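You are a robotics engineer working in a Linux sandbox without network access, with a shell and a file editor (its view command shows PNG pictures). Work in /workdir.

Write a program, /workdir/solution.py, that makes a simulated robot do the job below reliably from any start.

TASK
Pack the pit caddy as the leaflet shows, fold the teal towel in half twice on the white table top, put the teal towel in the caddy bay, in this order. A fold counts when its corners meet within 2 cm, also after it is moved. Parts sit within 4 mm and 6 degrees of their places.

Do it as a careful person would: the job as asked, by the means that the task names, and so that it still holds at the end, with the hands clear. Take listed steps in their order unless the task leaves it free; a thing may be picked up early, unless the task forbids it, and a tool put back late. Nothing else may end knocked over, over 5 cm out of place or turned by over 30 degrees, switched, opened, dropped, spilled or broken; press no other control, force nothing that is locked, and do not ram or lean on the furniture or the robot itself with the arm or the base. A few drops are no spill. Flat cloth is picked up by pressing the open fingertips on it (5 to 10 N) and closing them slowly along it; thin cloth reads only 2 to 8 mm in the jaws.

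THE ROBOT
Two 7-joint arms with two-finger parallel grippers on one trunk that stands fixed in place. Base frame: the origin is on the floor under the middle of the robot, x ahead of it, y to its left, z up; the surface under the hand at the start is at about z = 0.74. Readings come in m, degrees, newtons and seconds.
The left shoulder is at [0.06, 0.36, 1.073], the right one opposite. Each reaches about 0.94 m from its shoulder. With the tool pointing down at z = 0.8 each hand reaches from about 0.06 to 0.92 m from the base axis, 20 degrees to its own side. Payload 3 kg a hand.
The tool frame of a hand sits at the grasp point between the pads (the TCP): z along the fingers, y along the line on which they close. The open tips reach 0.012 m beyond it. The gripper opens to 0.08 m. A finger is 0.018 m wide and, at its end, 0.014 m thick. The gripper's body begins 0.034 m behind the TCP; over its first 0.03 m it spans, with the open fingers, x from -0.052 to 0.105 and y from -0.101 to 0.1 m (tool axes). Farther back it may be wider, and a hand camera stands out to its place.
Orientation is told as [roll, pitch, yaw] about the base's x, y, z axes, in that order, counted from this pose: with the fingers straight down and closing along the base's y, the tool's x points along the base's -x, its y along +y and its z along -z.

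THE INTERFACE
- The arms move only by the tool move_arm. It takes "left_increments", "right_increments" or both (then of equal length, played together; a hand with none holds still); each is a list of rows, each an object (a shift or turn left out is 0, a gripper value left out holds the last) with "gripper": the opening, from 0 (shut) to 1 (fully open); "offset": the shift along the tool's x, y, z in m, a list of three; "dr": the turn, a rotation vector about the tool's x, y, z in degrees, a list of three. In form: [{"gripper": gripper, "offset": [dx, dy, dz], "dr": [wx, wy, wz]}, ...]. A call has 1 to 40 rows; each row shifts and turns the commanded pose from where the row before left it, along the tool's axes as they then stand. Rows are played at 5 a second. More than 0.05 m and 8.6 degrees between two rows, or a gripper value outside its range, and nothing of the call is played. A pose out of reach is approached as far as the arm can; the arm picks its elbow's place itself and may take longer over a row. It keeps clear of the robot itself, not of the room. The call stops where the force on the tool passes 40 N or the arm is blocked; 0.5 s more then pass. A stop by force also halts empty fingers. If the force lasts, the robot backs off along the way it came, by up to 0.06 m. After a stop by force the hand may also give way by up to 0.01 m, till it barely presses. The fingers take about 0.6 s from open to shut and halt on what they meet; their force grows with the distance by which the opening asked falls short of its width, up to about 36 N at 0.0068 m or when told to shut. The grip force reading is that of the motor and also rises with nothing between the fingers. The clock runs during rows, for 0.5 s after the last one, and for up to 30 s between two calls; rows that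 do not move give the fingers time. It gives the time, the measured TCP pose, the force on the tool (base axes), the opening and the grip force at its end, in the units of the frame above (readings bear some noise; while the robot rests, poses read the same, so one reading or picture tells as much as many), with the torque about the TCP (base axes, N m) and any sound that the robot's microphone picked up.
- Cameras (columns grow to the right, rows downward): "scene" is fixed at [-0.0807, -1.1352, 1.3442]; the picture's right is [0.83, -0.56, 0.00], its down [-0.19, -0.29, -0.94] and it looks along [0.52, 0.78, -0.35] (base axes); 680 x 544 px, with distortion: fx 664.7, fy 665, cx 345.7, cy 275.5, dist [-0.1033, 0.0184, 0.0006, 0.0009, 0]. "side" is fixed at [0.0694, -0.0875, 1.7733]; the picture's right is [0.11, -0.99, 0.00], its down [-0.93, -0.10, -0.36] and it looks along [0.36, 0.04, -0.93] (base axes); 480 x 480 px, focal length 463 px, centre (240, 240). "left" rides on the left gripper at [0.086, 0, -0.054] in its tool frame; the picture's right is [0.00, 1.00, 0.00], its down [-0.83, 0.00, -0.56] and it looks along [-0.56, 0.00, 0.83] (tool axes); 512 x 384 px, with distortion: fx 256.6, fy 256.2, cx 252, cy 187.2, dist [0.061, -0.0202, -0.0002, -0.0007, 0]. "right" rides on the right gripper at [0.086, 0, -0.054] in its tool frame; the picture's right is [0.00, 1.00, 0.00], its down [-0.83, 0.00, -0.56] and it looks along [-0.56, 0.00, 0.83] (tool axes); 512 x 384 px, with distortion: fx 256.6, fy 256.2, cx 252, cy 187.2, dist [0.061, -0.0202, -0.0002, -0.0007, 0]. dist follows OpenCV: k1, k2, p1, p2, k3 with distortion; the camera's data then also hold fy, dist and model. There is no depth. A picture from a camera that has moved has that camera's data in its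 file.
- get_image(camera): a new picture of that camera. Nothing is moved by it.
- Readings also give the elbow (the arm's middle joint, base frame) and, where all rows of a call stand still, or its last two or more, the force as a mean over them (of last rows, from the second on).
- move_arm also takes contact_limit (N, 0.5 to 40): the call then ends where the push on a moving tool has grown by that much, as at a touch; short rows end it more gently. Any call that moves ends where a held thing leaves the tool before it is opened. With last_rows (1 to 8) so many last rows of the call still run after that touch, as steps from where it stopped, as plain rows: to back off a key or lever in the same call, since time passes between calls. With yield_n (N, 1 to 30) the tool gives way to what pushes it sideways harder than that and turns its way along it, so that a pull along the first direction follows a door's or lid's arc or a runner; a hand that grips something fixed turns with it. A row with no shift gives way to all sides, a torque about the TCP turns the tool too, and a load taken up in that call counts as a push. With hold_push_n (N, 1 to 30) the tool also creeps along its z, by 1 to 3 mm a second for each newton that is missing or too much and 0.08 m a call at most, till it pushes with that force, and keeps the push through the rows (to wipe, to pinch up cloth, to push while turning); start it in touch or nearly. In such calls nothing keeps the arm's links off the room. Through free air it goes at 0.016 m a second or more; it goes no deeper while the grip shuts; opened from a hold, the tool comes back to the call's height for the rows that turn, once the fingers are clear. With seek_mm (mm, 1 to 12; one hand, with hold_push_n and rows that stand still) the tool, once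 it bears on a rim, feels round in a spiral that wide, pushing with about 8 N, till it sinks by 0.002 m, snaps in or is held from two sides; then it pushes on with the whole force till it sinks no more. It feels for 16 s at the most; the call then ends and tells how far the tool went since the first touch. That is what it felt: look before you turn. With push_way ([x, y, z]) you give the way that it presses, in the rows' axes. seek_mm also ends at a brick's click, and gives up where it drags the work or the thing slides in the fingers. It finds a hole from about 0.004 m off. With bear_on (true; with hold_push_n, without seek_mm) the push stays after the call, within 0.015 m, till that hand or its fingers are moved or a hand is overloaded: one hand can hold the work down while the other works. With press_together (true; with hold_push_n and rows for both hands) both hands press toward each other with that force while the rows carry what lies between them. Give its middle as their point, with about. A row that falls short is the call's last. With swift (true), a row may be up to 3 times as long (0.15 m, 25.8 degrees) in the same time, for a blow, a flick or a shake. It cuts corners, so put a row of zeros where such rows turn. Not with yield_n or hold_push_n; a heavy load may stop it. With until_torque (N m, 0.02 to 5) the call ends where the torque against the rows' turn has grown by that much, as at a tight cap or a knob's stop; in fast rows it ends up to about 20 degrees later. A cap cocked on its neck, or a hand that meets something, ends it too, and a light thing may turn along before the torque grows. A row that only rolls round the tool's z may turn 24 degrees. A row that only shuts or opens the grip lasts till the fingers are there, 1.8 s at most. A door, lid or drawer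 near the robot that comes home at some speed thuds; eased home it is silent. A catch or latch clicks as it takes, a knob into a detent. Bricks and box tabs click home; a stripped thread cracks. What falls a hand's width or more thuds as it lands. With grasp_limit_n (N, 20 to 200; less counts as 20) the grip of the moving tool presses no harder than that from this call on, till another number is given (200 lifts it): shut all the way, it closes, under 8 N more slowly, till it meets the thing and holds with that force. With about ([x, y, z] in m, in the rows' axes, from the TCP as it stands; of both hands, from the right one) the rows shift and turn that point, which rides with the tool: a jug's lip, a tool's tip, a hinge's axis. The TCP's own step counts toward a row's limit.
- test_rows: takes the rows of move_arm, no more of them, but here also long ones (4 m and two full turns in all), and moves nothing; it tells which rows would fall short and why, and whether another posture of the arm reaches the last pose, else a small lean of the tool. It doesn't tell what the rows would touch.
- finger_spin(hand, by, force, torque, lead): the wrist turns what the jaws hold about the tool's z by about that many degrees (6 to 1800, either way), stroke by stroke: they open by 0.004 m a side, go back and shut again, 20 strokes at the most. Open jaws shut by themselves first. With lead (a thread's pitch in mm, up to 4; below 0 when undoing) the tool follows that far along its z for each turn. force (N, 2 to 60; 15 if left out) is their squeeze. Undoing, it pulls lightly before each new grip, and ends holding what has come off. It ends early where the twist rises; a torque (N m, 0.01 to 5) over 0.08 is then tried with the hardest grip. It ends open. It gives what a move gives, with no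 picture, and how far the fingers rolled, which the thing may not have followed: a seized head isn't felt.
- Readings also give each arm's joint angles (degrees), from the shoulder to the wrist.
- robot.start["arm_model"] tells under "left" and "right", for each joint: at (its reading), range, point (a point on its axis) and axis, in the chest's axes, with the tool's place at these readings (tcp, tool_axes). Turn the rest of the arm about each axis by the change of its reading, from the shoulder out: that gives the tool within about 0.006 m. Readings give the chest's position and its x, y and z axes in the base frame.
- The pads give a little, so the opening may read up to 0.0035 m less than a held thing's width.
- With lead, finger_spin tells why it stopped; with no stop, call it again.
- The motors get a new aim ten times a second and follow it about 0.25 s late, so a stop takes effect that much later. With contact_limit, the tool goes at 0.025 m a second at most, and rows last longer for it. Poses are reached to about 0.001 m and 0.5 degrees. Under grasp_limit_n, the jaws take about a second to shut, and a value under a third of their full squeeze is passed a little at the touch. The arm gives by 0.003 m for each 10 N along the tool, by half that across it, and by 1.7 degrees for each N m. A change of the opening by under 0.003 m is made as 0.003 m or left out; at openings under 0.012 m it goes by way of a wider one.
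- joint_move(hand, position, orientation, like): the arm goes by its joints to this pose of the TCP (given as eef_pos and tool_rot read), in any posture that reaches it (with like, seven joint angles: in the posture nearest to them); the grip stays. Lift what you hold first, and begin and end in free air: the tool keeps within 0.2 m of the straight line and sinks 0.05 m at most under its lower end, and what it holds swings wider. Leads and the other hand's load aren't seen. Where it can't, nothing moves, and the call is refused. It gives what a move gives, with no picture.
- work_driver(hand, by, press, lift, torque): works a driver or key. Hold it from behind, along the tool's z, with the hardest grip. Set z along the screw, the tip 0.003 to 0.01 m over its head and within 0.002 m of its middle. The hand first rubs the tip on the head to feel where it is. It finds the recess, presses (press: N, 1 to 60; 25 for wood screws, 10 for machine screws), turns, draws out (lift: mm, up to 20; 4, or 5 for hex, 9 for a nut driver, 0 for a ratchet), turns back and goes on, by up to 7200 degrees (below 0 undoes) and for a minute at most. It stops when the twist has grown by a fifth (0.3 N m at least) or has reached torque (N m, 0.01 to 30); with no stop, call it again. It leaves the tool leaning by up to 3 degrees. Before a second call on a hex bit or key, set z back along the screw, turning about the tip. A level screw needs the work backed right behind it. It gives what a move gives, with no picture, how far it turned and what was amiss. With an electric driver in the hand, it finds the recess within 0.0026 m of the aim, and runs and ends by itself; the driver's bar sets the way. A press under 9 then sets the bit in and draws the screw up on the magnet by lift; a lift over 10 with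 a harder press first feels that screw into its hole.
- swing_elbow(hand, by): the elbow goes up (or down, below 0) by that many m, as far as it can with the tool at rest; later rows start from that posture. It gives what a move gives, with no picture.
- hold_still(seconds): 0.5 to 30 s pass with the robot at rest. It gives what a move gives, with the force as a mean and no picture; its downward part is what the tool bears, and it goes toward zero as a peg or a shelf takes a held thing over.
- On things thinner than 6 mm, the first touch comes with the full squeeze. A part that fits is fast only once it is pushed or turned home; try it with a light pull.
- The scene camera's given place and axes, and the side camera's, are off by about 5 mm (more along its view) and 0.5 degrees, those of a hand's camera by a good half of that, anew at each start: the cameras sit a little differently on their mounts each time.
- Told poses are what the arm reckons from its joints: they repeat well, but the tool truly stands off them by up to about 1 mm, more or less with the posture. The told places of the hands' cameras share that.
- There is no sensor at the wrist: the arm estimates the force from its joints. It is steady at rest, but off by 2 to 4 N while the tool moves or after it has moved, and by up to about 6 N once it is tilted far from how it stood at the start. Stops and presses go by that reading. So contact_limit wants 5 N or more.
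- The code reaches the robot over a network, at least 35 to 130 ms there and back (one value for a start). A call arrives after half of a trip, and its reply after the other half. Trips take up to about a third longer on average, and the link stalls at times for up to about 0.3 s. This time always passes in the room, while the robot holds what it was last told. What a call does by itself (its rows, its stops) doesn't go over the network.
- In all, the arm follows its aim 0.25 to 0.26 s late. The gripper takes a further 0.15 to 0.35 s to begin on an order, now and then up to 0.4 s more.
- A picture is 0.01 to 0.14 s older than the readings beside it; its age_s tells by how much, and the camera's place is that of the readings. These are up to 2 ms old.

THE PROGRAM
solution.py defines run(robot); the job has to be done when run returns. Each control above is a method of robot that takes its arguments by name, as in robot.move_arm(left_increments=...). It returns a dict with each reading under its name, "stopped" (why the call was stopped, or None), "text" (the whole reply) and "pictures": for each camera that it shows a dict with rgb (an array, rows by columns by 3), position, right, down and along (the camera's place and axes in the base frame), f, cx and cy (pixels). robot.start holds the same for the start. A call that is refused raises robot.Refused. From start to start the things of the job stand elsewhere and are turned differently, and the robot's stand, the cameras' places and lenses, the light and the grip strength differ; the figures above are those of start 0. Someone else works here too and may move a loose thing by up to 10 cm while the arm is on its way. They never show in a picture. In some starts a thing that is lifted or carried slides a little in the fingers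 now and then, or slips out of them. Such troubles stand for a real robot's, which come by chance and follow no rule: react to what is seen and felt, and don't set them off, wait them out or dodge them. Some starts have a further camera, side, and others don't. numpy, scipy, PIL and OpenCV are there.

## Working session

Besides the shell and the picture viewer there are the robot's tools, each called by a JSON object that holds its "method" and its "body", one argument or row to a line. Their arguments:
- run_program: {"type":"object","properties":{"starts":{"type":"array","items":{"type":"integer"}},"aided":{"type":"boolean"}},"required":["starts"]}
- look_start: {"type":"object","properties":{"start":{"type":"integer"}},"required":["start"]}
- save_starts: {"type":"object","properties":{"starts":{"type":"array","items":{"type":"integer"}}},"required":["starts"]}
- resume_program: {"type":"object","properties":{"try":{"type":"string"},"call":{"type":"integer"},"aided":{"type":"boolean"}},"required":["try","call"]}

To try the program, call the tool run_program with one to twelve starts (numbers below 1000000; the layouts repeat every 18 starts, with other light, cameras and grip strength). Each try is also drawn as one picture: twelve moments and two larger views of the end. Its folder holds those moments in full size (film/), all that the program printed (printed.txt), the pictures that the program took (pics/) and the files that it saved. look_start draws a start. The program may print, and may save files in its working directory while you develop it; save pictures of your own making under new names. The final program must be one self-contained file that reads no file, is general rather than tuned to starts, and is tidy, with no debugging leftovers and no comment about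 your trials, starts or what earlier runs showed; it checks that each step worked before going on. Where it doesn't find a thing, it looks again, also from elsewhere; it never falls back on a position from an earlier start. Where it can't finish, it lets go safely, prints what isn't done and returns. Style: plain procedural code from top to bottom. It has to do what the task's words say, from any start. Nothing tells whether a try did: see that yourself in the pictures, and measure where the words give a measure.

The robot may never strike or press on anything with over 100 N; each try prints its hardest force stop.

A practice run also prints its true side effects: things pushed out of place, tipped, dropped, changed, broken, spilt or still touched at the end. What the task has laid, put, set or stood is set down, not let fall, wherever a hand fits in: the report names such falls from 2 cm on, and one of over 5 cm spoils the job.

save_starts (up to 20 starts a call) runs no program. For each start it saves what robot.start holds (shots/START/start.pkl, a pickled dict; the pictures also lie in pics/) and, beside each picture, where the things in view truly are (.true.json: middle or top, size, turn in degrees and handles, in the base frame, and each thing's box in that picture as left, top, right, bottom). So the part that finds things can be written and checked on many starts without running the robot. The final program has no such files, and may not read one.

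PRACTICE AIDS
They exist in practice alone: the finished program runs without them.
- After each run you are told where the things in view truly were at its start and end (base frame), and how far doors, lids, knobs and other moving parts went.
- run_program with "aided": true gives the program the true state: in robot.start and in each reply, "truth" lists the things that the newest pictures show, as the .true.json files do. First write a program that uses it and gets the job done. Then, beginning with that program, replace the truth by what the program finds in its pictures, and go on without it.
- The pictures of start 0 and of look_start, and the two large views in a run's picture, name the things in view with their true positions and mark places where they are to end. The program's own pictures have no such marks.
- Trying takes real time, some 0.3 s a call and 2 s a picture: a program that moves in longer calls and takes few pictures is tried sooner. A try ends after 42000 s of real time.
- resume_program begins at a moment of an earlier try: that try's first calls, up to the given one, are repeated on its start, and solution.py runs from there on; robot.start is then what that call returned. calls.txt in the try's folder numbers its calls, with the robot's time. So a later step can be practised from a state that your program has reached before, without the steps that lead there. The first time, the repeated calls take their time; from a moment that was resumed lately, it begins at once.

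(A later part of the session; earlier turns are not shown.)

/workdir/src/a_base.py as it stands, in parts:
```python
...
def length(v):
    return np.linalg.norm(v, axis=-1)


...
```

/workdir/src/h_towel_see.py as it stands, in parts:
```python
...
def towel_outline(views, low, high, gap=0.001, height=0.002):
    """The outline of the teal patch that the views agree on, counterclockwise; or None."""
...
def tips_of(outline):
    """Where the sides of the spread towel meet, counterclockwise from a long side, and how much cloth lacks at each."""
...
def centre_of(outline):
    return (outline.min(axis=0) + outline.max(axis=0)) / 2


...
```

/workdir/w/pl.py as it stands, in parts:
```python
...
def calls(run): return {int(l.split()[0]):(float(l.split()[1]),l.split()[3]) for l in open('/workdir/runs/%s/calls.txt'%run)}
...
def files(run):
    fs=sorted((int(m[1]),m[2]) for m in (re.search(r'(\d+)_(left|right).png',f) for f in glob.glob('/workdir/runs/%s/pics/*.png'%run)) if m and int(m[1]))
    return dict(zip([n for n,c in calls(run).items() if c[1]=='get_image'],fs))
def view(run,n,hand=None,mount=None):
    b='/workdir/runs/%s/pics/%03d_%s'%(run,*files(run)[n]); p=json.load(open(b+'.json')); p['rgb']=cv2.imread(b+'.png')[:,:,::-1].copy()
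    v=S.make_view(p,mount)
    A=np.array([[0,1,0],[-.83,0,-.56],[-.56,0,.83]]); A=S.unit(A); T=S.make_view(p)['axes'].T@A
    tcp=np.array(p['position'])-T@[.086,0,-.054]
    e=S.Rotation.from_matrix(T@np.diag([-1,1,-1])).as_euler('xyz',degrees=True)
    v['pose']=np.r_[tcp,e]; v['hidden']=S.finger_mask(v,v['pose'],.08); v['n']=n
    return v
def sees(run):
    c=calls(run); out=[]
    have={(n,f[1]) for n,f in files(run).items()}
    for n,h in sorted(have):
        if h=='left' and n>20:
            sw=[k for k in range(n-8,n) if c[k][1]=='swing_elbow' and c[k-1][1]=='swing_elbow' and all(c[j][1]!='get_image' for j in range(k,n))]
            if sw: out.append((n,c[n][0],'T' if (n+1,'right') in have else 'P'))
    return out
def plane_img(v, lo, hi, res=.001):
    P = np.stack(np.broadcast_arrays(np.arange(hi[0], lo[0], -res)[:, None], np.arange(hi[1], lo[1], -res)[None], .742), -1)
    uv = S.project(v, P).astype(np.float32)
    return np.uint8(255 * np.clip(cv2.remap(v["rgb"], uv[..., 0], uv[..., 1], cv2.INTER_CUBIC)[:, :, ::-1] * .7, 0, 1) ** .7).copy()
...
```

View /workdir/w/b.png

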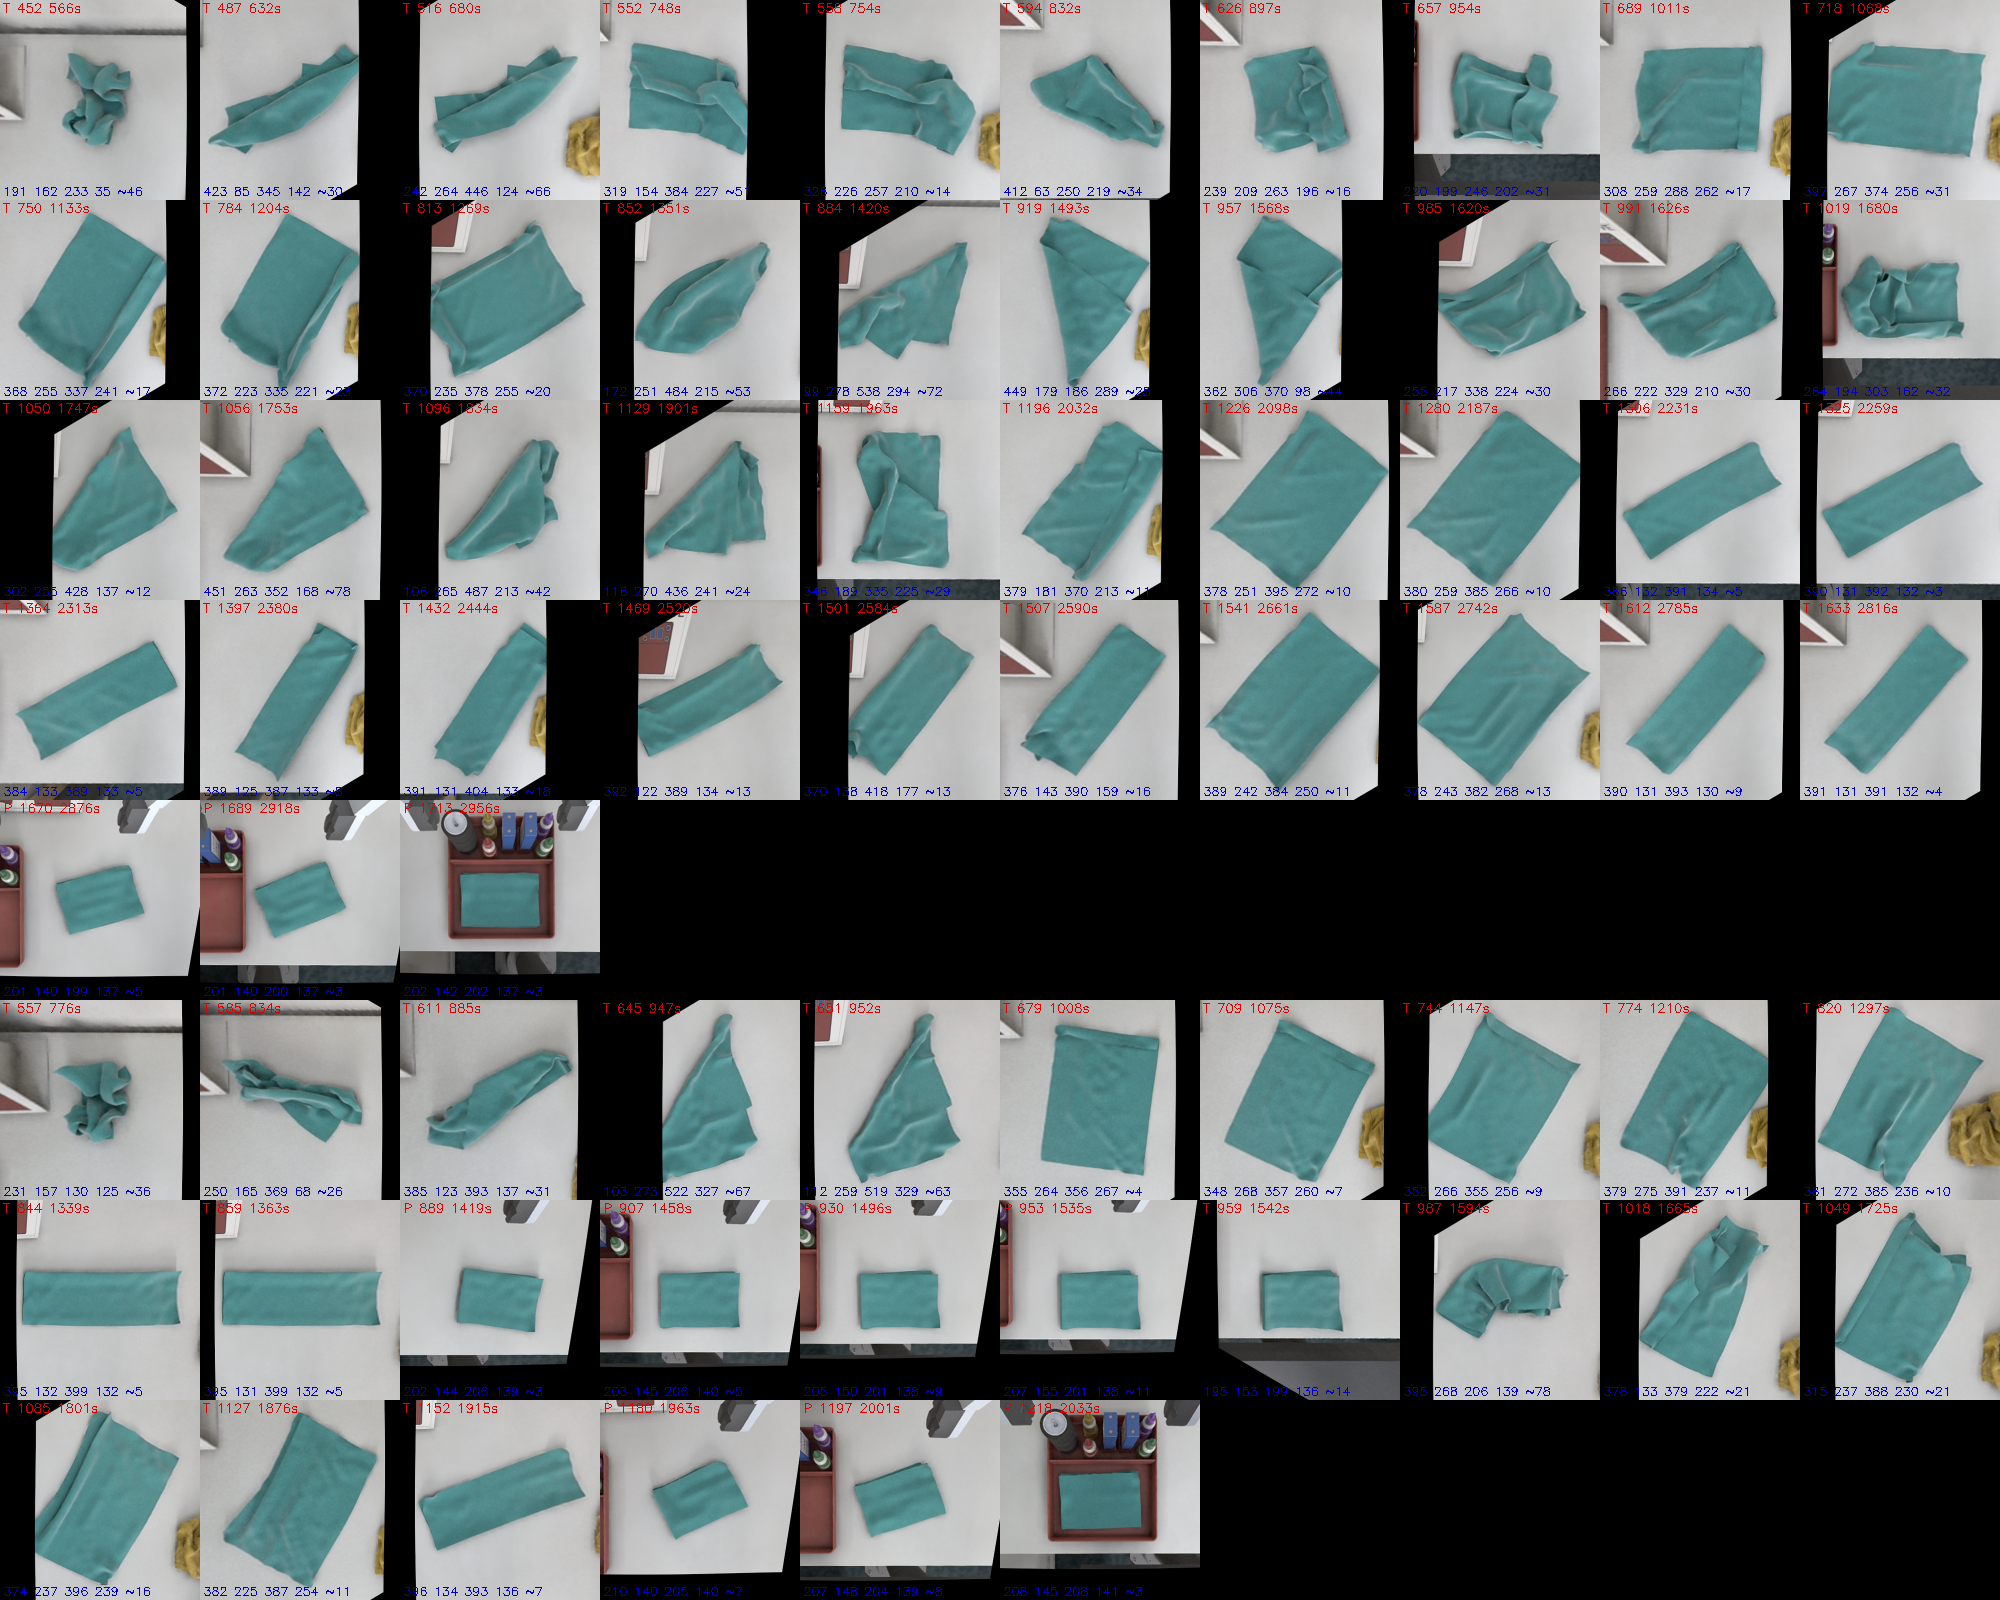

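```bash
cd /workdir/w && for d in ../runs/10[345]_*; do echo "## $d"; grep -E ' (GAP|roughness|rise_at|corners_meet|neat_corner) ' $d/log.txt | awk '/GAP/{g=1} g' | python3 -c "
import sys,re
last=None;buf=''
for l in sys.stdin:
    w=l.split()
    if w[2]=='GAP': last=w[0]+' '+' '.join(w[3:]).replace('.',''); buf=''
    elif w[2] in('rise_at','roughness'): buf+=' %s %s'%(w[2][:2],w[4])
    else: print(last,buf[-60:],w[-1]); buf=''
"; done | awk '/^##/{h=$2;next}{print substr(h,9),$0}'; cat t86.py | head -30
```

```text
103_start70 750 table 12 [ 2 -3 5 -4 0 4 -4 -3 7 5 5 9]  ri 0.011 False
103_start70 750 table 12 [ 2 -3 5 -4 0 4 -4 -3 7 5 5 9]  False
103_start70 750 table 12 [ 2 -3 5 -4 0 4 -4 -3 7 5 5 9]  ri 0.0085 False
103_start70 750 table 12 [ 2 -3 5 -4 0 4 -4 -3 7 5 5 9]  ri 0.009 True
103_start70 750 table 12 [ 2 -3 5 -4 0 4 -4 -3 7 5 5 9]  ri 0.0045 True
103_start70 750 table 12 [ 2 -3 5 -4 0 4 -4 -3 7 5 5 9]  ri 0.004 True
103_start70 750 table 12 [ 2 -3 5 -4 0 4 -4 -3 7 5 5 9]  ri 0.01 True
103_start70 750 table 12 [ 2 -3 5 -4 0 4 -4 -3 7 5 5 9]  ri 0.016 True
103_start70 750 table 12 [ 2 -3 5 -4 0 4 -4 -3 7 5 5 9]  ri 0.0055 False
103_start70 750 table 12 [ 2 -3 5 -4 0 4 -4 -3 7 5 5 9]  ri 0.014 True
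103_start70 750 table 12 [ 2 -3 5 -4 0 4 -4 -3 7 5 5 9]  ri 0.005 False
103_start70 750 table 12 [ 2 -3 5 -4 0 4 -4 -3 7 5 5 9]  ri 0.0135 False
103_start80 947 table 19 [-5 -0 4 0 -1 4 9 -6 3 -5 7 6]  ri 0.011 True
103_start80 947 table 19 [-5 -0 4 0 -1 4 9 -6 3 -5 7 6]  True
103_start80 968 bay 13 [-2 1 6 -0 -1 8 4 -5 6 -2 6 8]  ri 0.0165 True
103_start80 968 bay 13 [-2 1 6 -0 -1 8 4 -5 6 -2 6 8]  True
103_start81 558 table 9 [-4 4 1 4 0 1 2 -2 4 -1 -2 1]  ri 0.0115 True
103_start81 558 table 9 [-4 4 1 4 0 1 2 -2 4 -1 -2 1]  True
103_start81 581 bay 7 [-3 3 6 1 1 5 1 -1 8 0 -3 5]  ri 0.013 True
103_start81 581 bay 7 [-3 3 6 1 1 5 1 -1 8 0 -3 5]  True
103_start84 995 table 35 [-13 1 5 9 -8 2 -7 -9 25 10 17 8]  ri 0.022 False
103_start84 995 table 35 [-13 1 5 9 -8 2 -7 -9 25 10 17 8]  False
103_start84 995 table 35 [-13 1 5 9 -8 2 -7 -9 25 10 17 8]  ri 0.0125 True
103_start84 995 table 35 [-13 1 5 9 -8 2 -7 -9 25 10 17 8]  ri 0.006 True
103_start84 995 table 35 [-13 1 5 9 -8 2 -7 -9 25 10 17 8]  ri 0.01 False
103_start84 995 table 35 [-13 1 5 9 -8 2 -7 -9 25 10 17 8]  ri 0.01 False
103_start84 995 table 35 [-13 1 5 9 -8 2 -7 -9 25 10 17 8]  ri 0.012 True
103_start84 995 table 35 [-13 1 5 9 -8 2 -7 -9 25 10 17 8]  ri 0.0035 True
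103_start84 1654 table 37 [ -6 -12 6 -4 -8 1 -6 2 1 17 17 1]  ri 0.0065 True
103_start84 1654 table 37 [ -6 -12 6 -4 -8 1 -6 2 1 17 17 1]  True
103_start84 1679 bay 13 [-2 -5 11 1 -4 5 -2 6 5 3 3 5]  ri 0.0105 True
103_start84 1679 bay 13 [-2 -5 11 1 -4 5 -2 6 5 3 3 5]  True
103_start85 1613 table 188 [ 14 -29 9 -3 115 1 -10 -13 13 -2 -73 10]  ri 0.005 False
103_start85 1613 table 188 [ 14 -29 9 -3 115 1 -10 -13 13 -2 -73 10]  ri 0.015 True
103_start85 1613 table 188 [ 14 -29 9 -3 115 1 -10 -13 13 -2 -73 10]  ri 0.0045 True
103_start85 2130 table 22 [-5 4 12 -1 10 11 -4 -6 7 9 -8 4]  ri 0.013 True
103_start85 2130 table 22 [-5 4 12 -1 10 11 -4 -6 7 9 -8 4]  True
103_start85 2153 bay 21 [-5 4 16 2 11 16 -1 -7 11 4 -8 7]  ri 0.016 True
103_start85 2153 bay 21 [-5 4 16 2 11 16 -1 -7 11 4 -8 7]  True
103_start86 624 table 15 [-3 4 2 8 -5 1 -1 -0 9 -4 2 8]  ri 0.0075 True
103_start86 624 table 15 [-3 4 2 8 -5 1 -1 -0 9 -4 2 8]  True
103_start86 648 bay 10 [-2 2 7 4 -2 5 -0 -0 14 -2 1 13]  ri 0.012 True
103_start86 648 bay 10 [-2 2 7 4 -2 5 -0 -0 14 -2 1 13]  True
104_start102 653 table 10 [-1 1 1 6 -0 1 -1 -3 4 -3 1 4]  ri 0.01 ro 0.5814 True
104_start102 677 bay 8 [-1 1 6 4 -1 5 0 -2 8 -3 2 8]  ri 0.013 ro 0.5233 True
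104_start83 955 table 24 [-5 -2 7 16 -6 7 -5 3 11 -6 4 6]  ri 0.0115 ro 0.6686 True
104_start83 978 bay 12 [-1 -3 12 6 -3 10 -3 3 16 -3 4 11]  ri 0.0165 ro 0.7267 True
104_start87 813 table 52 [ 1 -15 1 -12 -0 1 -12 -11 5 24 26 6]  ri 0.0075 ro 1.079 False
104_start87 1270 table 22 [-5 2 20 -3 2 12 -1 -1 7 8 -3 3]  ri 0.0185 ro 1.076 False
104_start89 1007 table 15 [ 8 -2 1 -2 0 1 -5 1 7 -2 1 12]  ri 0.0135 ro 0.7849 True
104_start89 1037 bay 15 [ 6 -4 5 -0 -2 5 -4 2 10 -2 4 15]  ri 0.018 ro 0.814 True
104_start90 746 table 15 [-1 4 1 8 5 1 -4 -5 2 -3 -3 1]  ri 0.008 ro 0.4651 True
104_start90 770 bay 8 [-1 2 6 4 3 5 -2 -3 8 -1 -2 6]  ri 0.0115 ro 0.436 True
104_start91 952 table 25 [-5 -7 25 -7 1 8 11 10 17 2 -5 1]  ri 0.023 ro 1.337 False
104_start91 1269 table 23 [ 9 -6 2 -8 5 5 -5 -5 5 4 6 21]  ri 0.014 ro 0.814 True
104_start91 1291 bay 22 [ 4 -4 7 -6 4 11 -4 -6 12 6 7 26]  ri 0.0195 ro 0.9012 True
104_start92 781 table 18 [-4 2 5 -1 2 3 -3 4 2 9 -8 1]  ri 0.0055 ro 0.3198 True
104_start92 805 bay 9 [-2 1 10 -2 1 8 -2 0 6 5 -3 5]  ri 0.0105 ro 0.3779 True
104_start95 1234 table 21 [-4 11 2 8 0 1 -1 -7 12 -2 -3 10]  ri 0.012 ro 0.6977 True
104_start95 1264 bay 17 [-2 8 7 4 2 6 -1 -5 18 -1 -4 15]  ri 0.0165 ro 0.7267 True
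104_start99 879 table 13 [ 2 -6 1 -2 1 1 -3 1 5 2 5 8]  ri 0.008 ro 0.9477 True
104_start99 902 bay 19 [ 3 -8 5 -2 -1 5 -3 -1 10 1 9 12]  ri 0.0095 ro 1.106 False
104_start99 1121 table 28 [ 7 -4 1 -9 14 5 -1 -9 5 4 -1 24]  ri 0.0215 ro 1.25 False
105_start111 634 table 16 [ 2 2 1 8 -2 1 -5 -1 9 -6 1 8]  ri 0.01 ro 0.01 True
105_start111 657 bay 12 [ 2 3 6 5 1 5 -3 -2 14 -4 -1 12]  ri 0.0155 ro 0.0115 True
105_start114 1014 table 12 [ 6 -2 2 -5 2 3 -6 1 1 6 -1 1]  ri 0.0075 ro 0.01023 True
105_start114 1035 bay 11 [ 5 -3 7 -4 1 7 -5 2 5 3 -1 5]  ri 0.0105 ro 0.007409 True
105_start116 669 table 16 [-4 -1 14 -1 -0 15 5 -3 1 -0 5 10]  ri 0.016 ro 0.016 False
105_start116 692 table 16 [-4 -2 11 -5 -0 11 8 -1 1 0 4 8]  ri 0.0125 ro 0.0125 True
105_start116 702 table 16 [-4 -2 11 -5 -0 11 8 -1 1 0 4 8]  ri 0.014 ro 0.014 False
105_start116 722 table 17 [-4 -2 10 -6 -2 11 8 -1 1 1 4 7]  ri 0.014 ro 0.014 False
105_start116 1063 table 22 [-2 2 3 10 -0 1 -4 -4 18 -4 1 8]  ri 0.0175 ro 0.0175 False
105_start116 1085 table 21 [-1 3 3 10 0 1 -4 -4 16 -4 1 8]  ri 0.015 ro 0.015 False
105_start116 1105 table 21 [-1 3 3 10 -0 1 -5 -3 16 -4 1 9]  ri 0.0145 ro 0.0145 False
105_start117 686 table 16 [ 4 2 2 -5 9 1 -2 -5 1 2 -5 4]  ri 0.0075 ro 0.0075 True
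105_start117 708 bay 13 [ 3 2 5 -4 8 5 -1 -5 5 2 -4 8]  ri 0.0105 ro 0.0065 True
105_start122 694 table 21 [-4 -3 1 -2 -5 6 11 -3 3 -5 10 1]  ri 0.009 ro 0.009 True
105_start122 717 bay 14 [-1 -4 5 1 -4 9 6 0 5 -5 8 5]  ri 0.0135 ro 0.0095 True
105_start124 569 table 17 [ 7 -8 8 -3 5 3 -6 2 5 2 2 7]  ro inf False
105_start124 590 table 18 [ 9 -8 5 -1 7 1 -5 1 2 -2 0 5]  ri 0.0095 ro 0.0095 True
105_start124 602 table 18 [ 9 -8 5 -1 7 1 -5 1 2 -2 0 5]  ri 0.0095 ro 0.0095 True
105_start124 615 table 18 [ 9 -8 5 -1 7 1 -5 1 2 -2 0 5]  ri 0.009 ro 0.009 True
105_start124 628 table 18 [ 9 -8 5 -1 7 1 -5 1 2 -2 0 5]  ri 0.0095 ro 0.0095 True
105_start124 640 table 18 [ 9 -8 5 -1 7 1 -5 1 2 -2 0 5]  ri 0.0095 ro 0.0095 True
105_start124 652 table 18 [ 9 -8 5 -1 7 1 -5 1 2 -2 0 5]  ri 0.009 ro 0.009 True
105_start124 664 table 18 [ 9 -8 5 -1 7 1 -5 1 2 -2 0 5]  ri 0.0095 ro 0.0095 True
105_start124 676 table 18 [ 9 -8 5 -1 7 1 -5 1 2 -2 0 5]  ri 0.0095 ro 0.0095 True
105_start124 689 table 18 [ 9 -8 5 -1 7 1 -5 1 2 -2 0 5]  ri 0.0095 ro 0.0095 True
105_start124 967 table 20 [-3 3 14 -1 3 15 8 -8 1 -3 3 3]  ri 0.014 ro 0.014 False
105_start124 988 table 21 [-3 1 12 -4 1 14 10 -7 1 -2 4 4]  ri 0.0145 ro 0.0145 False
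105_start124 1009 table 23 [-4 -0 9 -7 -0 13 12 -5 1 -0 6 4]  ri 0.0135 ro 0.0135 False
import re,glob,numpy as np
def arr(s): return np.array([float(x) for x in re.findall(r'-?\d+\.?\d*(?:e-?\d+)?',s)])
rows=[]
for d in sorted(glob.glob('/workdir/runs/10[1-9]_*')):
    Ls=re.split(r'\n(?= *\d+ +\d+\.\d )',open(d+'/log.txt').read())
    for i,l in enumerate(Ls):
        if '> take_ridge' not in l: continue
        first=l.split()[4]; a=arr(l[l.index('['):]); loop,out=a[:2],a[2:4]
        j=next((k for k in range(i,len(Ls)) if 'fold_across ->' in Ls[k]),len(Ls)); blk=Ls[i:j]
        tr=[b for b in Ls[:i] if ' TRUE ' in b][-1]; g=np.sort(arr(tr[tr.rindex('['):]))[:2]*1000
        rid=[b for b in blk if 'RIDGE' in b][0]; w=arr(rid.split()[5])[::1 if first=='left' else -1]*1000
        nips=sum(' nip ' in b for b in blk); retry=sum('set_jaws' in b for b in blk)
        rl=[b for b in blk if 'reach_lay' in b]; lay=''
        if rl and 'None' not in rl[0]:
            v=arr(rl[0][rl[0].index('}'):]); lay='way %3.0f L %.2f %.2f y%4.0f R %.2f %.2f'%(np.degrees(np.arctan2(v[1],v[0])),v[2],v[3],v[7],v[8],v[9])
        k=next((k for k in range(j,len(Ls)) if 'STOWED' in Ls[k] or '> lift_towel' in Ls[k]),len(Ls))
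        gaps=' '.join(b.split()[3][0]+b.split()[4] for b in Ls[j:k] if ' GAP ' in b)
        rows.append((first,round(np.degrees(np.arctan2(out[1],out[0]))/30),loop[1],'%s %s loop %.2f %5.2f out %4.0f strip %2d %2d nips %d retry %d w %.1f %.1f %s | %s %s'%(d[-12:].strip('/').replace('start',''),first[0],*loop,np.degrees(np.arctan2(out[1],out[0])),*g,nips,retry,*w,lay,gaps or 'GIVEUP',Ls[k].split()[3] if k<len(Ls) and 'STOWED' in Ls[k] else '')))
for r in sorted(rows): print(r[-1])
```

```bash
cd /workdir/w && cat > t91.py <<'E'
from pl import *
rows=[]
for s,ns in ((128,(2152,2206,2232,2263)),(132,(1085,1127,1152))):
    run='107_start%d'%s; ss=[x[0] for x in sees(run)]
    for n in ns:
        n=min(ss,key=lambda m:abs(m-n))
        vs=[view(run,n),view(run,n+1)]; o=S.towel_outline(vs,np.array([.15,-.6]),np.array([.95,.65])); mid=S.centre_of(o)
        tips,l=S.tips_of(o); print(s,n,tips.ravel(),(l*1000).round(),(S.length(o[:,None]-tips).min(0)*1000).round(1))
        if n in (2152,1085): continue
        rows.append(np.vstack([plane_img(v,mid-.24,mid+.24,.0012) for v in vs])[:800,:400])
cv2.imwrite('a.png',np.hstack(rows))
E
python3 t91.py; cat spikes.py | head -40; ls -t t*.py | head -20 | tr '\n' ' '
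```

```text
128 2152 [ 0.287 -0.274  0.615 -0.475  0.751 -0.258  0.419 -0.062] [16.  9. 16. 16.] [ 0.2  1.2 16.4  3.7]
128 2206 [ 0.271 -0.278  0.599 -0.476  0.733 -0.256  0.399 -0.061] [15.  8.  8. 15.] [3.1 2.  2.1 4.2]
128 2232 [ 0.311 -0.083  0.65  -0.278  0.711 -0.164  0.378  0.024] [140. 137. 137. 140.] [5.5 7.  2.3 2.2]
128 2263 [ 0.306 -0.09   0.647 -0.29   0.704 -0.174  0.372  0.019] [139. 137. 137. 139.] [1.9 6.3 3.2 2.7]
132 1085 [ 0.304 -0.079  0.631 -0.265  0.756 -0.06   0.415  0.145] [16. 26. 26. 20.] [10.1  8.6  4.8 19.6]
132 1127 [ 0.31  -0.081  0.649 -0.258  0.767 -0.059  0.44   0.147] [ 3. 35. 35.  8.] [2.2 1.3 1.6 7.9]
132 1152 [ 0.36   0.154  0.498 -0.218  0.626 -0.174  0.492  0.194] [128. 131. 131. 128.] [1.5 2.3 6.6 5.6]
import sys,re,glob,collections
tot=collections.Counter(); 
for f in sorted(sum([glob.glob('/workdir/runs/%s_*/log.txt'%r) for r in sys.argv[1:]],[])):
    ctx='pack'; ev=[]
    for l in open(f):
        t=l[12:].strip()
        if t.startswith('> ') and t.split()[1] in('spread_once','fold_along','fold_across','draw_packet'): ctx=t.split()[1]
        m=re.search(r'STOP stopped in row (\d+).*limit at (\d+) N.*?\[[lr], \[.*?\], \[.*?\], ([\d.e-]+)',t)
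        if m: ev.append('%sN@r%s/w%.0f'%(m[2],m[1],1000*float(m[3])))
        if t.startswith('nip'):
            p=re.search(r'\[(.*?)\]',t)[1].split(); h=t.split()[1]; tot[ctx,p[4]]+=1
            if ev: print(f.split('/')[3],l[:4],ctx,h,p[4],ev,re.search(h+r':([-\d.e]+)',t)[1]); ev=[]
print(dict(tot))
t91.py t90.py t89.py t88.py t81.py t87.py t86.py t85.py t84.py t82.py t83.py t43.py t80.py t79.py t78.py t77.py t76.py t75.py t74.py t73.py 
```

View /workdir/w/a.png

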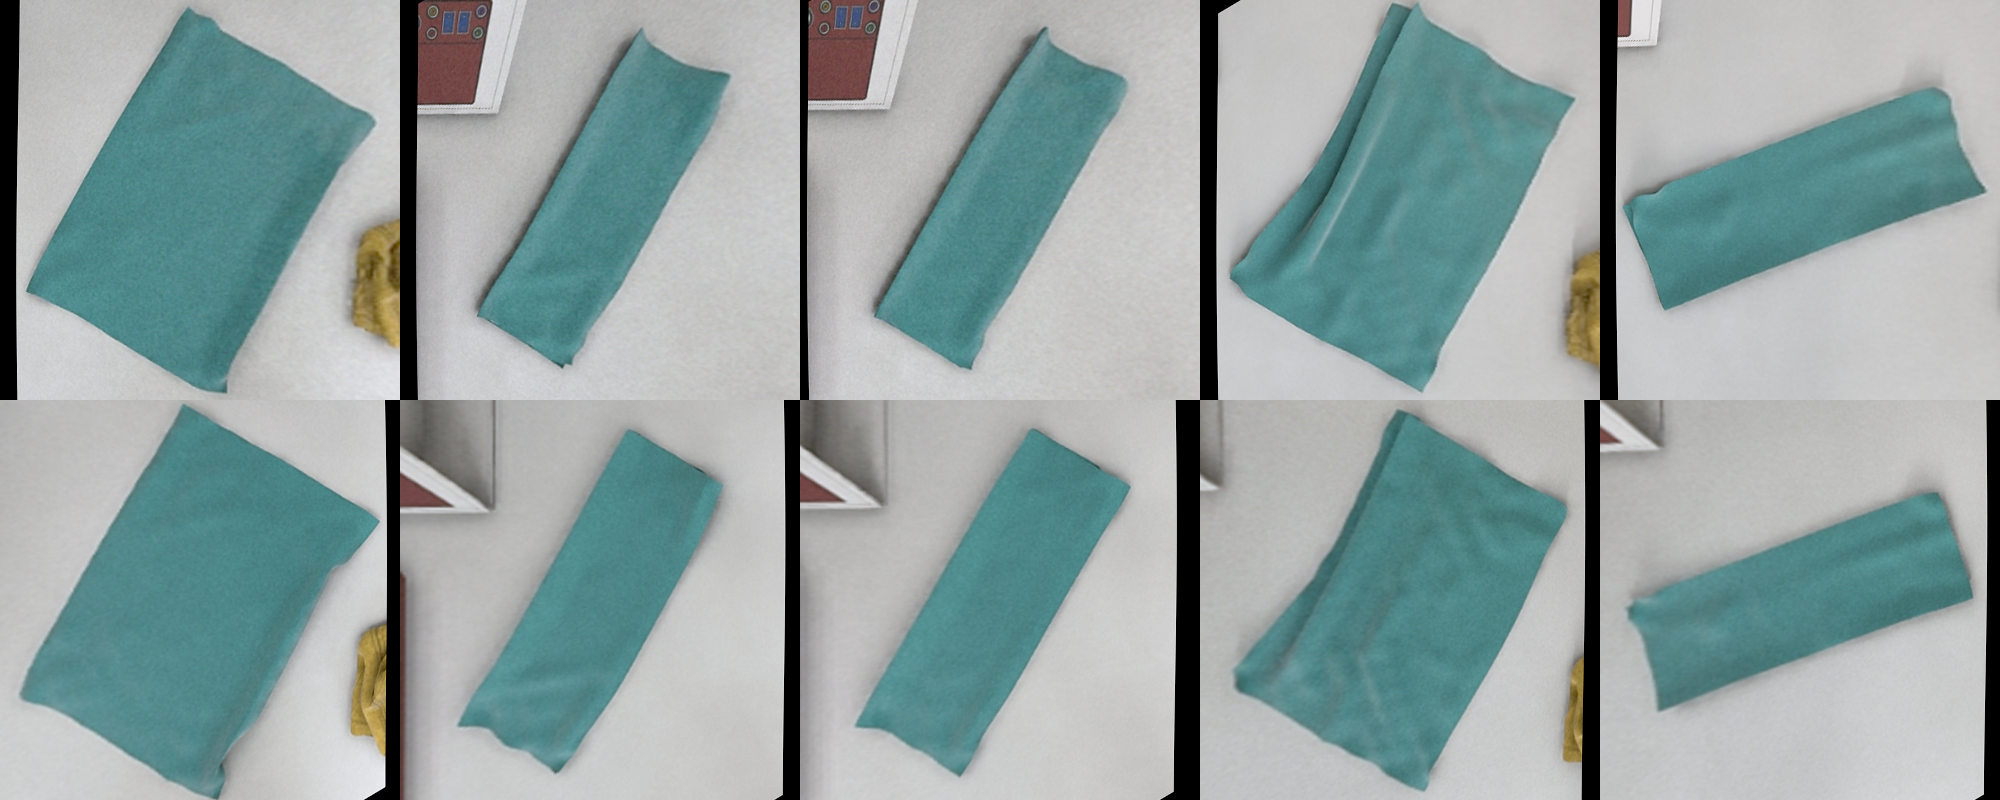

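```bash
cd /workdir/w && cat > t92.py <<'E'
from pl import *
for s in range(126,138):
    run='107_start%d'%s; ss=sees(run); c=calls(run); fs=files(run)
    for (n,t,k),(m,_,k2) in zip(ss,ss[1:]):
        g=[j for j in range(n+2,m) if c[j][1]=='get_image' and c[j-1][1]=='swing_elbow' and c[j-2][1]=='move_arm' and c[j-3][1]!='swing_elbow']
        if k=='T' and g:
            j=g[0]; p=view(run,j)['pose']
            print(s,j,k2,fs[j][1][0],p[[0,1,5]].round(2),' '.join({'move_arm':'','test_rows':'T','swing_elbow':'S','get_image':'G','joint_move':'J'}[c[i][1]]+('%.1f'%(c[i][0]-c[i-1][0]) if c[i][1]!='test_rows' else '') for i in range(j+1,m)))
E
python3 t92.py; python3 t86.py | grep -v '^101'; cat ../src/c_move.py | sed -n 1,175p
```

```text
126 1066 P r [ 0.52 -0.33 62.87] 1.3 1.6 8.6 0.8 2.3 1.6 2.5 T 3.1 T 2.5 3.5 5.8 2.1 1.5 3.3 0.9 S0.8 S0.9 2.9 3.3 1.6
126 1513 P l [   0.59   -0.12 -119.7 ] 1.2 1.6 5.3 0.8 2.6 2.0 2.3 T 4.2 T 2.6 3.3 5.7 2.5 1.1 1.4 1.5 1.9 S0.9 S0.8 1.4 2.1 1.5 1.5 1.4 1.4 1.0
126 2066 P l [   0.6    -0.12 -120.8 ] 1.1 1.6 8.2 0.7 3.4 1.7 2.4 T 4.4 T 2.6 3.7 5.8 S1.2 S1.4 1.4 1.3 1.4 2.1 1.1 S0.9 S0.9 1.5 2.1 1.4 1.5 1.3 1.5 0.9
126 2387 T r [ 0.43 -0.26 29.66] 1.4 S1.4 1.6 5.9 0.8 2.3 1.9 2.3 T 3.4 T 2.5 S2.3 4.4 2.5 6.5 1.3 3.4 0.8 1.6 2.3 0.7 S1.8 S0.9 2.6 1.7
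126 2615 T l [   0.62   -0.13 -123.19] 1.6 1.7 5.1 0.8 1.6 1.3 1.0 1.6 5.7 0.9 3.3 1.6 2.5 1.4 1.7 1.4 3.1 S0.8 S0.9 2.9
126 2757 P l [   0.6    -0.12 -121.7 ] 1.5 1.7 4.8 0.8 2.5 1.9 1.8 T 4.3 T 2.5 2.7 5.8 1.4 1.3 1.4 1.4 1.9 S0.8 S0.9 1.7 1.5 2.2 1.3 1.4 1.3 1.0
126 2990 P l [   0.6    -0.12 -120.75] 1.5 1.5 9.4 0.8 2.5 1.8 2.3 T 5.3 T 2.5 3.8 5.8 2.9 1.4 1.4 2.1 1.1 S0.9 S0.9 1.7 1.4 1.3 1.4 1.4 1.3 1.0
127 685 P l [   0.59   -0.12 -119.4 ] 1.2 1.5 4.4 0.7 2.6 1.7 2.8 T 4.4 T 2.6 3.2 5.8 1.8 1.3 1.4 1.5 1.3 S0.8 S0.9 1.7 1.4 1.3 1.4 1.4 1.4 0.9
128 990 T l [   0.53   -0.07 -119.43] 1.2 1.6 3.4 0.8 1.6 1.5 1.0 1.6 5.7 0.8 2.5 1.5 2.2 1.2 1.8 1.3 3.2 S0.8 S0.9 2.1 2.1
128 1258 P l [   0.57   -0.17 -129.1 ] 1.2 1.6 5.5 0.8 2.3 1.8 2.4 T T 5.2 T T 2.6 2.5 S1.1 5.8 2.1 1.5 2.2 1.3 1.2 S1.2 S1.0 S1.2 S1.3 1.8 1.5 1.6 1.3 1.5 1.6 1.2
128 2270 P l [   0.54   -0.08 -120.22] 1.2 1.6 5.7 0.8 2.3 2.3 2.2 T 4.5 T T T T 2.5 4.7 5.8 S0.9 1.4 1.4 2.7 0.7 S0.9 S0.8 3.0 2.6 1.8
129 725 P l [   0.68    0.07 -170.22] 1.3 1.6 9.5 1.3 2.3 1.5 2.0 T 3.2 T 2.5 1.0 5.7 1.8 1.3 2.6 S0.8 S0.8 3.0 2.5 1.2
129 1031 P l [   0.68    0.07 -169.66] 1.4 1.8 8.9 0.8 2.5 2.4 7.7 T 3.5 T 2.4 5.7 1.5 1.4 2.7 S0.8 S0.9 3.1 2.5 1.4
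130 1115 T r [ 0.41 -0.23 19.4 ] 2.3 1.6 10.4 0.8 2.5 1.6 1.8 1.4 1.6 1.2 2.7 S0.9 S1.8 1.5 1.6 1.6
130 1559 T r [ 0.42 -0.24 20.35] 2.6 1.6 8.2 0.8 1.9 1.3 1.0 1.6 8.6 0.8 2.4 1.6 2.6 1.2 1.6 1.5 3.4 S0.9 S1.8 2.3 1.5 1.5
130 1982 P l [   0.61   -0.12 -119.93] 1.3 1.6 5.8 0.8 2.6 1.6 2.1 T 3.7 T T 2.6 2.6 5.9 2.9 1.2 1.5 1.4 2.0 S0.9 S0.9 1.8 1.4 2.2 1.4 1.4 1.4 1.0
131 1333 T r [ 0.44 -0.25 28.1 ] 1.5 1.7 1.5 0.9 1.2 0.9 1.5 1.4 1.1 1.6 1.6 1.4 1.4 0.9 1.4 1.5 1.0 1.7 5.0 0.8 1.3 0.8 1.5 1.2 3.3 S1.0 S1.3 1.7 2.2 1.4
131 1638 P l [   0.61   -0.18 -130.96] 2.2 1.7 5.4 0.9 2.7 1.8 2.5 T T T 5.0 T T T T T T 2.7 2.7 S1.2 5.8 S1.4 2.4 1.5 3.0 1.0 S0.9 S1.0 3.1 2.7 2.1
132 865 P r [   0.58   -0.01 -179.69] 1.3 1.6 8.2 0.8 2.5 2.1 2.4 T 3.2 T 2.6 1.8 5.8 2.5 1.3 2.6 S1.4 0.8 S1.1 S0.9 3.1 2.6 1.8
132 1158 P r [ 0.43 -0.03 20.24] 1.2 1.6 5.2 0.8 2.5 1.6 2.6 T 3.2 T 2.2 5.8 2.5 1.3 2.6 0.8 S0.9 S0.8 3.0 2.6 1.4
133 787 P l [   0.6    -0.07 -119.72] 1.1 1.7 8.3 0.9 2.5 1.6 2.4 T 4.3 T 2.6 2.6 5.8 2.4 1.4 3.5 0.8 S0.9 S0.9 3.2 2.6 2.1 J4.5 3.4
133 1142 P r [ 0.44 -0.12 20.64] 2.2 S1.1 1.6 8.3 0.8 S2.9 3.2 1.8 7.4 T 3.3 T 2.7 2.7 1.4 5.8 3.0 1.4 3.3 1.0 S0.9 S0.9 3.8 2.7 1.7 J4.7 2.8
133 2372 T l [   0.61   -0.07 -120.29] 1.4 1.6 9.0 1.5 1.2 1.4 1.0 1.5 3.5 0.7 1.3 1.1 1.0 1.6 3.6 0.8 1.4 1.4 2.4 S0.9 S0.9 2.2
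134 811 P l [   0.55    0.   -119.82] 1.4 1.7 6.2 0.8 2.4 1.6 1.8 T 4.6 T 2.3 S1.7 5.8 2.9 1.4 2.6 0.8 S0.9 S0.9 2.7 2.6 1.0
134 1552 P l [   0.56   -0.   -120.08] 1.4 1.6 8.4 0.8 2.6 1.8 2.4 T 4.3 T 2.2 S1.7 5.8 2.0 1.4 3.3 1.0 S0.9 S0.9 3.1 3.4 1.7
134 1854 P l [   0.55   -0.   -121.21] 1.4 1.6 9.1 0.9 2.5 1.8 2.6 T 4.2 S1.6 T 2.2 5.8 3.3 1.4 2.5 0.9 S0.8 S0.9 3.0 2.8 1.0
134 2651 P l [   0.55    0.   -120.11] 1.2 1.6 3.6 0.8 1.9 1.4 1.0 1.7 9.0 0.8 3.3 1.8 2.0 T 4.1 T 3.0 S1.5 5.8 1.6 1.4 2.6 0.8 S0.9 S0.9 3.0 2.6 1.0
135 478 P l [   0.55   -0.07 -119.99] 1.4 1.6 8.4 0.7 2.4 1.6 1.8 T 4.1 T 2.7 2.6 5.8 2.5 1.5 3.9 S1.5 0.8 S1.3 S0.9 3.0 3.3 1.9
136 528 P l [   0.6    -0.07 -120.7 ] 1.4 1.5 8.4 0.9 2.5 1.6 2.3 T 4.0 T 2.7 2.6 5.8 2.9 1.6 2.7 S1.4 0.8 S1.4 S0.9 3.0 2.5 1.8
137 940 P l [   0.6    -0.11 -119.8 ] 1.2 1.5 8.4 0.7 2.5 1.5 3.1 T 4.2 T 2.6 2.3 5.8 S1.3 3.1 1.4 2.6 S1.1 S0.8 3.0 2.5 1.6


# ---------------------------------------------------------------- moving

def note(reply, exact=()):
    """Keeps the readings, and from them the estimate of each hand's commanded pose."""
    state["reply"] = reply
    for hand in HANDS:
        pose = np.array(list(reply[hand + "_eef_pos"]) + list(reply[hand + "_tool_rot"]), float)
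        aim = state["aim"].get(hand, pose)
        pose[3:] = aim[3:] + wrap(pose[3:] - aim[3:])
        error = pose - aim
        near = np.linalg.norm(error[:3]) < 0.002 and np.abs(error[3:]).max() < 0.8
        state["aim"][hand] = aim + error * (0.25 if near and hand not in exact else 1.0)
        state["pose"][hand] = pose
        state["width"][hand] = reply[hand + "_gripper_width"]


def rows_through(poses):
    """The rows that lead from the first pose through the others."""
    rows = []
    for a, b in zip(poses, poses[1:]):
        axes = tool_axes(a)
        twist = Rotation.from_matrix(axes.T @ tool_axes(b)).as_rotvec(degrees=True)
        rows.append({"offset": (axes.T @ (b[:3] - a[:3])).tolist(), "dr": twist.tolist()})
    return rows


def fine_paths(ways, step, swing):
    """Each hand's waypoints cut into equally many steps, from its commanded pose on."""
    paths = {hand: [state["aim"][hand]] for hand in ways}
    for goals in zip(*ways.values()):
        gaps = [np.asarray(goal, float) - paths[hand][-1] for hand, goal in zip(ways, goals)]
        count = max(max(np.linalg.norm(gap[:3]) / step, np.hypot(abs(gap[3]) + abs(gap[5]), gap[4]) / swing)
                    for gap in gaps)
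        for hand, goal in zip(ways, goals):
            paths[hand] += list(segment(paths[hand][-1], goal, max(int(np.ceil(count)), 1) + 1)[1:])
    return paths


def wall_gap(elbow):
    """How far an elbow may still swing before the arm touches the wall on the left."""
    return state["walls"][1] - 0.055 - np.asarray(elbow)[..., 1]


def mind_elbow(robot, hand):
    """Raises an elbow that has swung outward, away from the wall beside the robot."""
    elbow = state["reply"][hand + "_elbow"]
    astray = SIDE[hand] * (elbow - arm_points(hand, state["pose"][hand])[0])[1]
    if astray > (0.015 if wall_gap(elbow) < 0.08 else 0.07):
        note(robot.swing_elbow(hand=hand, by=0.2))


def roomy(hand, pose):
    """The pose, moved ahead till the elbow no longer has to swing back behind the shoulder."""
    pose = np.array(pose, float)
    while arm_points(hand, pose)[0, 0] < SHOULDERS[hand][0] - 0.005:
        pose[0] += 0.01
    return pose


def off_walls(pose):
    """The pose, drawn back by as much as the hand would come too near to a wall."""
    beyond = hand_extent(pose, 0.08)[1][:2] - state["walls"] - [0.01, 0.05]
    return pose - np.r_[np.maximum(beyond, 0), 0, 0, 0, 0]


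def move(robot, ways, step=0.04, opening=None, **options):
    """Moves hands through their waypoints together; returns why it stopped, or None."""
    paths = fine_paths(ways, step, 7.5)
    paths = fine_paths({hand: map(off_walls, path[1:]) for hand, path in paths.items()}, 0.048, 8.4)
    near_wall = "left" in ways and wall_gap(arm_points("left", np.array(paths["left"]))[:, 0]).min() < 0.13
    batch = 40 if step < 0.02 else 4 if near_wall else 10
    for first in range(0, len(next(iter(paths.values()))) - 1, batch):
        rows = {}
        for hand, path in paths.items():
            stretch = path[first:first + batch + 1]
            rows[hand + "_increments"] = rows_through(stretch)
            if opening is not None:
                rows[hand + "_increments"][0]["gripper"] = float(np.clip(opening / 0.08, 0, 1))
            state["aim"][hand] = stretch[-1]
        reply = robot.move_arm(**rows, **options)
        note(reply, exact=ways if reply["stopped"] else ())
        for hand in ways if step > 0.01 and not options else ():
            mind_elbow(robot, hand)
        if reply["stopped"] or "out of reach" in reply["text"]:
            return reply["stopped"] or "out of reach"
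    return None


def go(robot, hand, *poses, **options):
    return move(robot, {hand: poses}, **options)


def trust_readings(*hands):
    """Counts the next move from the measured pose, which takes out the arm's steady error."""
    for hand in hands:
        state["aim"][hand] = state["pose"][hand].copy()


def set_jaws(robot, hand, opening, **options):
    note(robot.move_arm(**{hand + "_increments": [{"gripper": float(np.clip(opening / 0.08, 0, 1))}]}, **options))
    return state["width"][hand]


def in_reach(robot, ways, step=1.0):
    """Whether the arms can follow these waypoints from where they are."""
    paths = fine_paths(ways, step, 45.0)
    try:
        reply = robot.test_rows(**{hand + "_increments": rows_through(path) for hand, path in paths.items()})
    except robot.Refused:
        return False
    return "fall short" not in reply["text"]


def at_height(pose, height):
    return np.r_[pose[:2], state["table"] + height, pose[3:]]


def raised(pose, by):
    return np.asarray(pose, float) + [0, 0, by, 0, 0, 0]


SHOULDERS = {"left": np.array([0.06, 0.36, 1.073]), "right": np.array([0.06, -0.36, 1.073])}
SIDE = {"left": 1.0, "right": -1.0}


def wrist_yaw(hand, place, yaw):
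    """The yaw as the wrist can reach it at this place, and how many degrees it has to spare."""
    middle = heading(np.asarray(place)[..., :2] - SHOULDERS[hand][:2]) - 45.0 * SIDE[hand]
    off = wrap(yaw - middle)
    return middle + off, 164.0 - np.abs(off)


def wrist_posture(hand, poses):
    """How far the wrist is from the shoulder, and by about how many degrees the hand bends down from the forearm."""
    fingers = tool_axes(poses)[..., 2]
    wrist = poses[..., :3] - 0.207 * fingers - SHOULDERS[hand]
    stretch = length(wrist)
    return stretch, 10 + 100 * stretch - np.degrees(np.arcsin(dot(fingers[..., :2], unit(wrist[..., :2]))))


def strain(hand, poses):
    """How awkward poses are for the arm, from 0 (easy) to 1 and more (not to be used)."""
    stretch, bend = wrist_posture(hand, poses)
    return np.max([0 * stretch, (stretch - 0.68) / 0.11, (0.42 - stretch) / 0.12, (40 - bend) / 20,
                   (60 - wrist_yaw(hand, poses, poses[..., 5])[1]) / 45], axis=0)


ARM_RADII = np.array([0.08, 0.08, 0.08, 0.08, 0.075, 0.06, 0.05, 0.035, 0.035, 0.025])


def arm_points(hand, poses):
    """Points along an arm whose elbow is up, from the elbow to the hand's camera."""
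    across, along, fingers = np.moveaxis(tool_axes(poses), -1, 0)
    flange = poses[..., :3] - 0.207 * fingers - SHOULDERS[hand]
    wrist = flange - 0.088 * unit(flange - dot(flange, fingers)[..., None] * fingers)
    reach, line = length(wrist)[..., None], unit(wrist)
    out = (0.327 ** 2 - 0.393 ** 2 + reach ** 2) / (2 * reach)
    elbow = out * line + np.sqrt(np.maximum(0.327 ** 2 - out ** 2, 0)) * unit(UP - line[..., 2:] * line)
    palm = flange + 0.13 * fingers
    points = [*np.linspace(elbow, wrist, 5), flange, flange + 0.07 * fingers,
              palm + 0.07 * along, palm - 0.07 * along, palm + 0.09 * across]
    return np.stack(points, -2) + SHOULDERS[hand]


def effort(ways, apart=0.09):
    """The worst strain along the hands' ways; it counts too if the arms aren't this far apart."""
    worst = [strain(hand, poses) for hand, poses in ways.items()]
    if len(ways) == 2:
        left, right = (arm_points(hand, ways[hand]) for hand in HANDS)
        gaps = length(left[..., None, :] - right[..., None, :, :]) - ARM_RADII - ARM_RADII[:, None]
        worst.append((apart - gaps.min(axis=(-2, -1))) / 0.08)
    return np.max(worst, axis=(0, -1))
Traceback (most recent call last):
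  File "/workdir/w/t86.py", line 5, in <module>
    Ls=re.split(r'\n(?= *\d+ +\d+\.\d )',open(d+'/log.txt').read())
                                         ~~~~^^^^^^^^^^^^^^
FileNotFoundError: [Errno 2] No such file or directory: '/workdir/runs/106_start14/log.txt'
```

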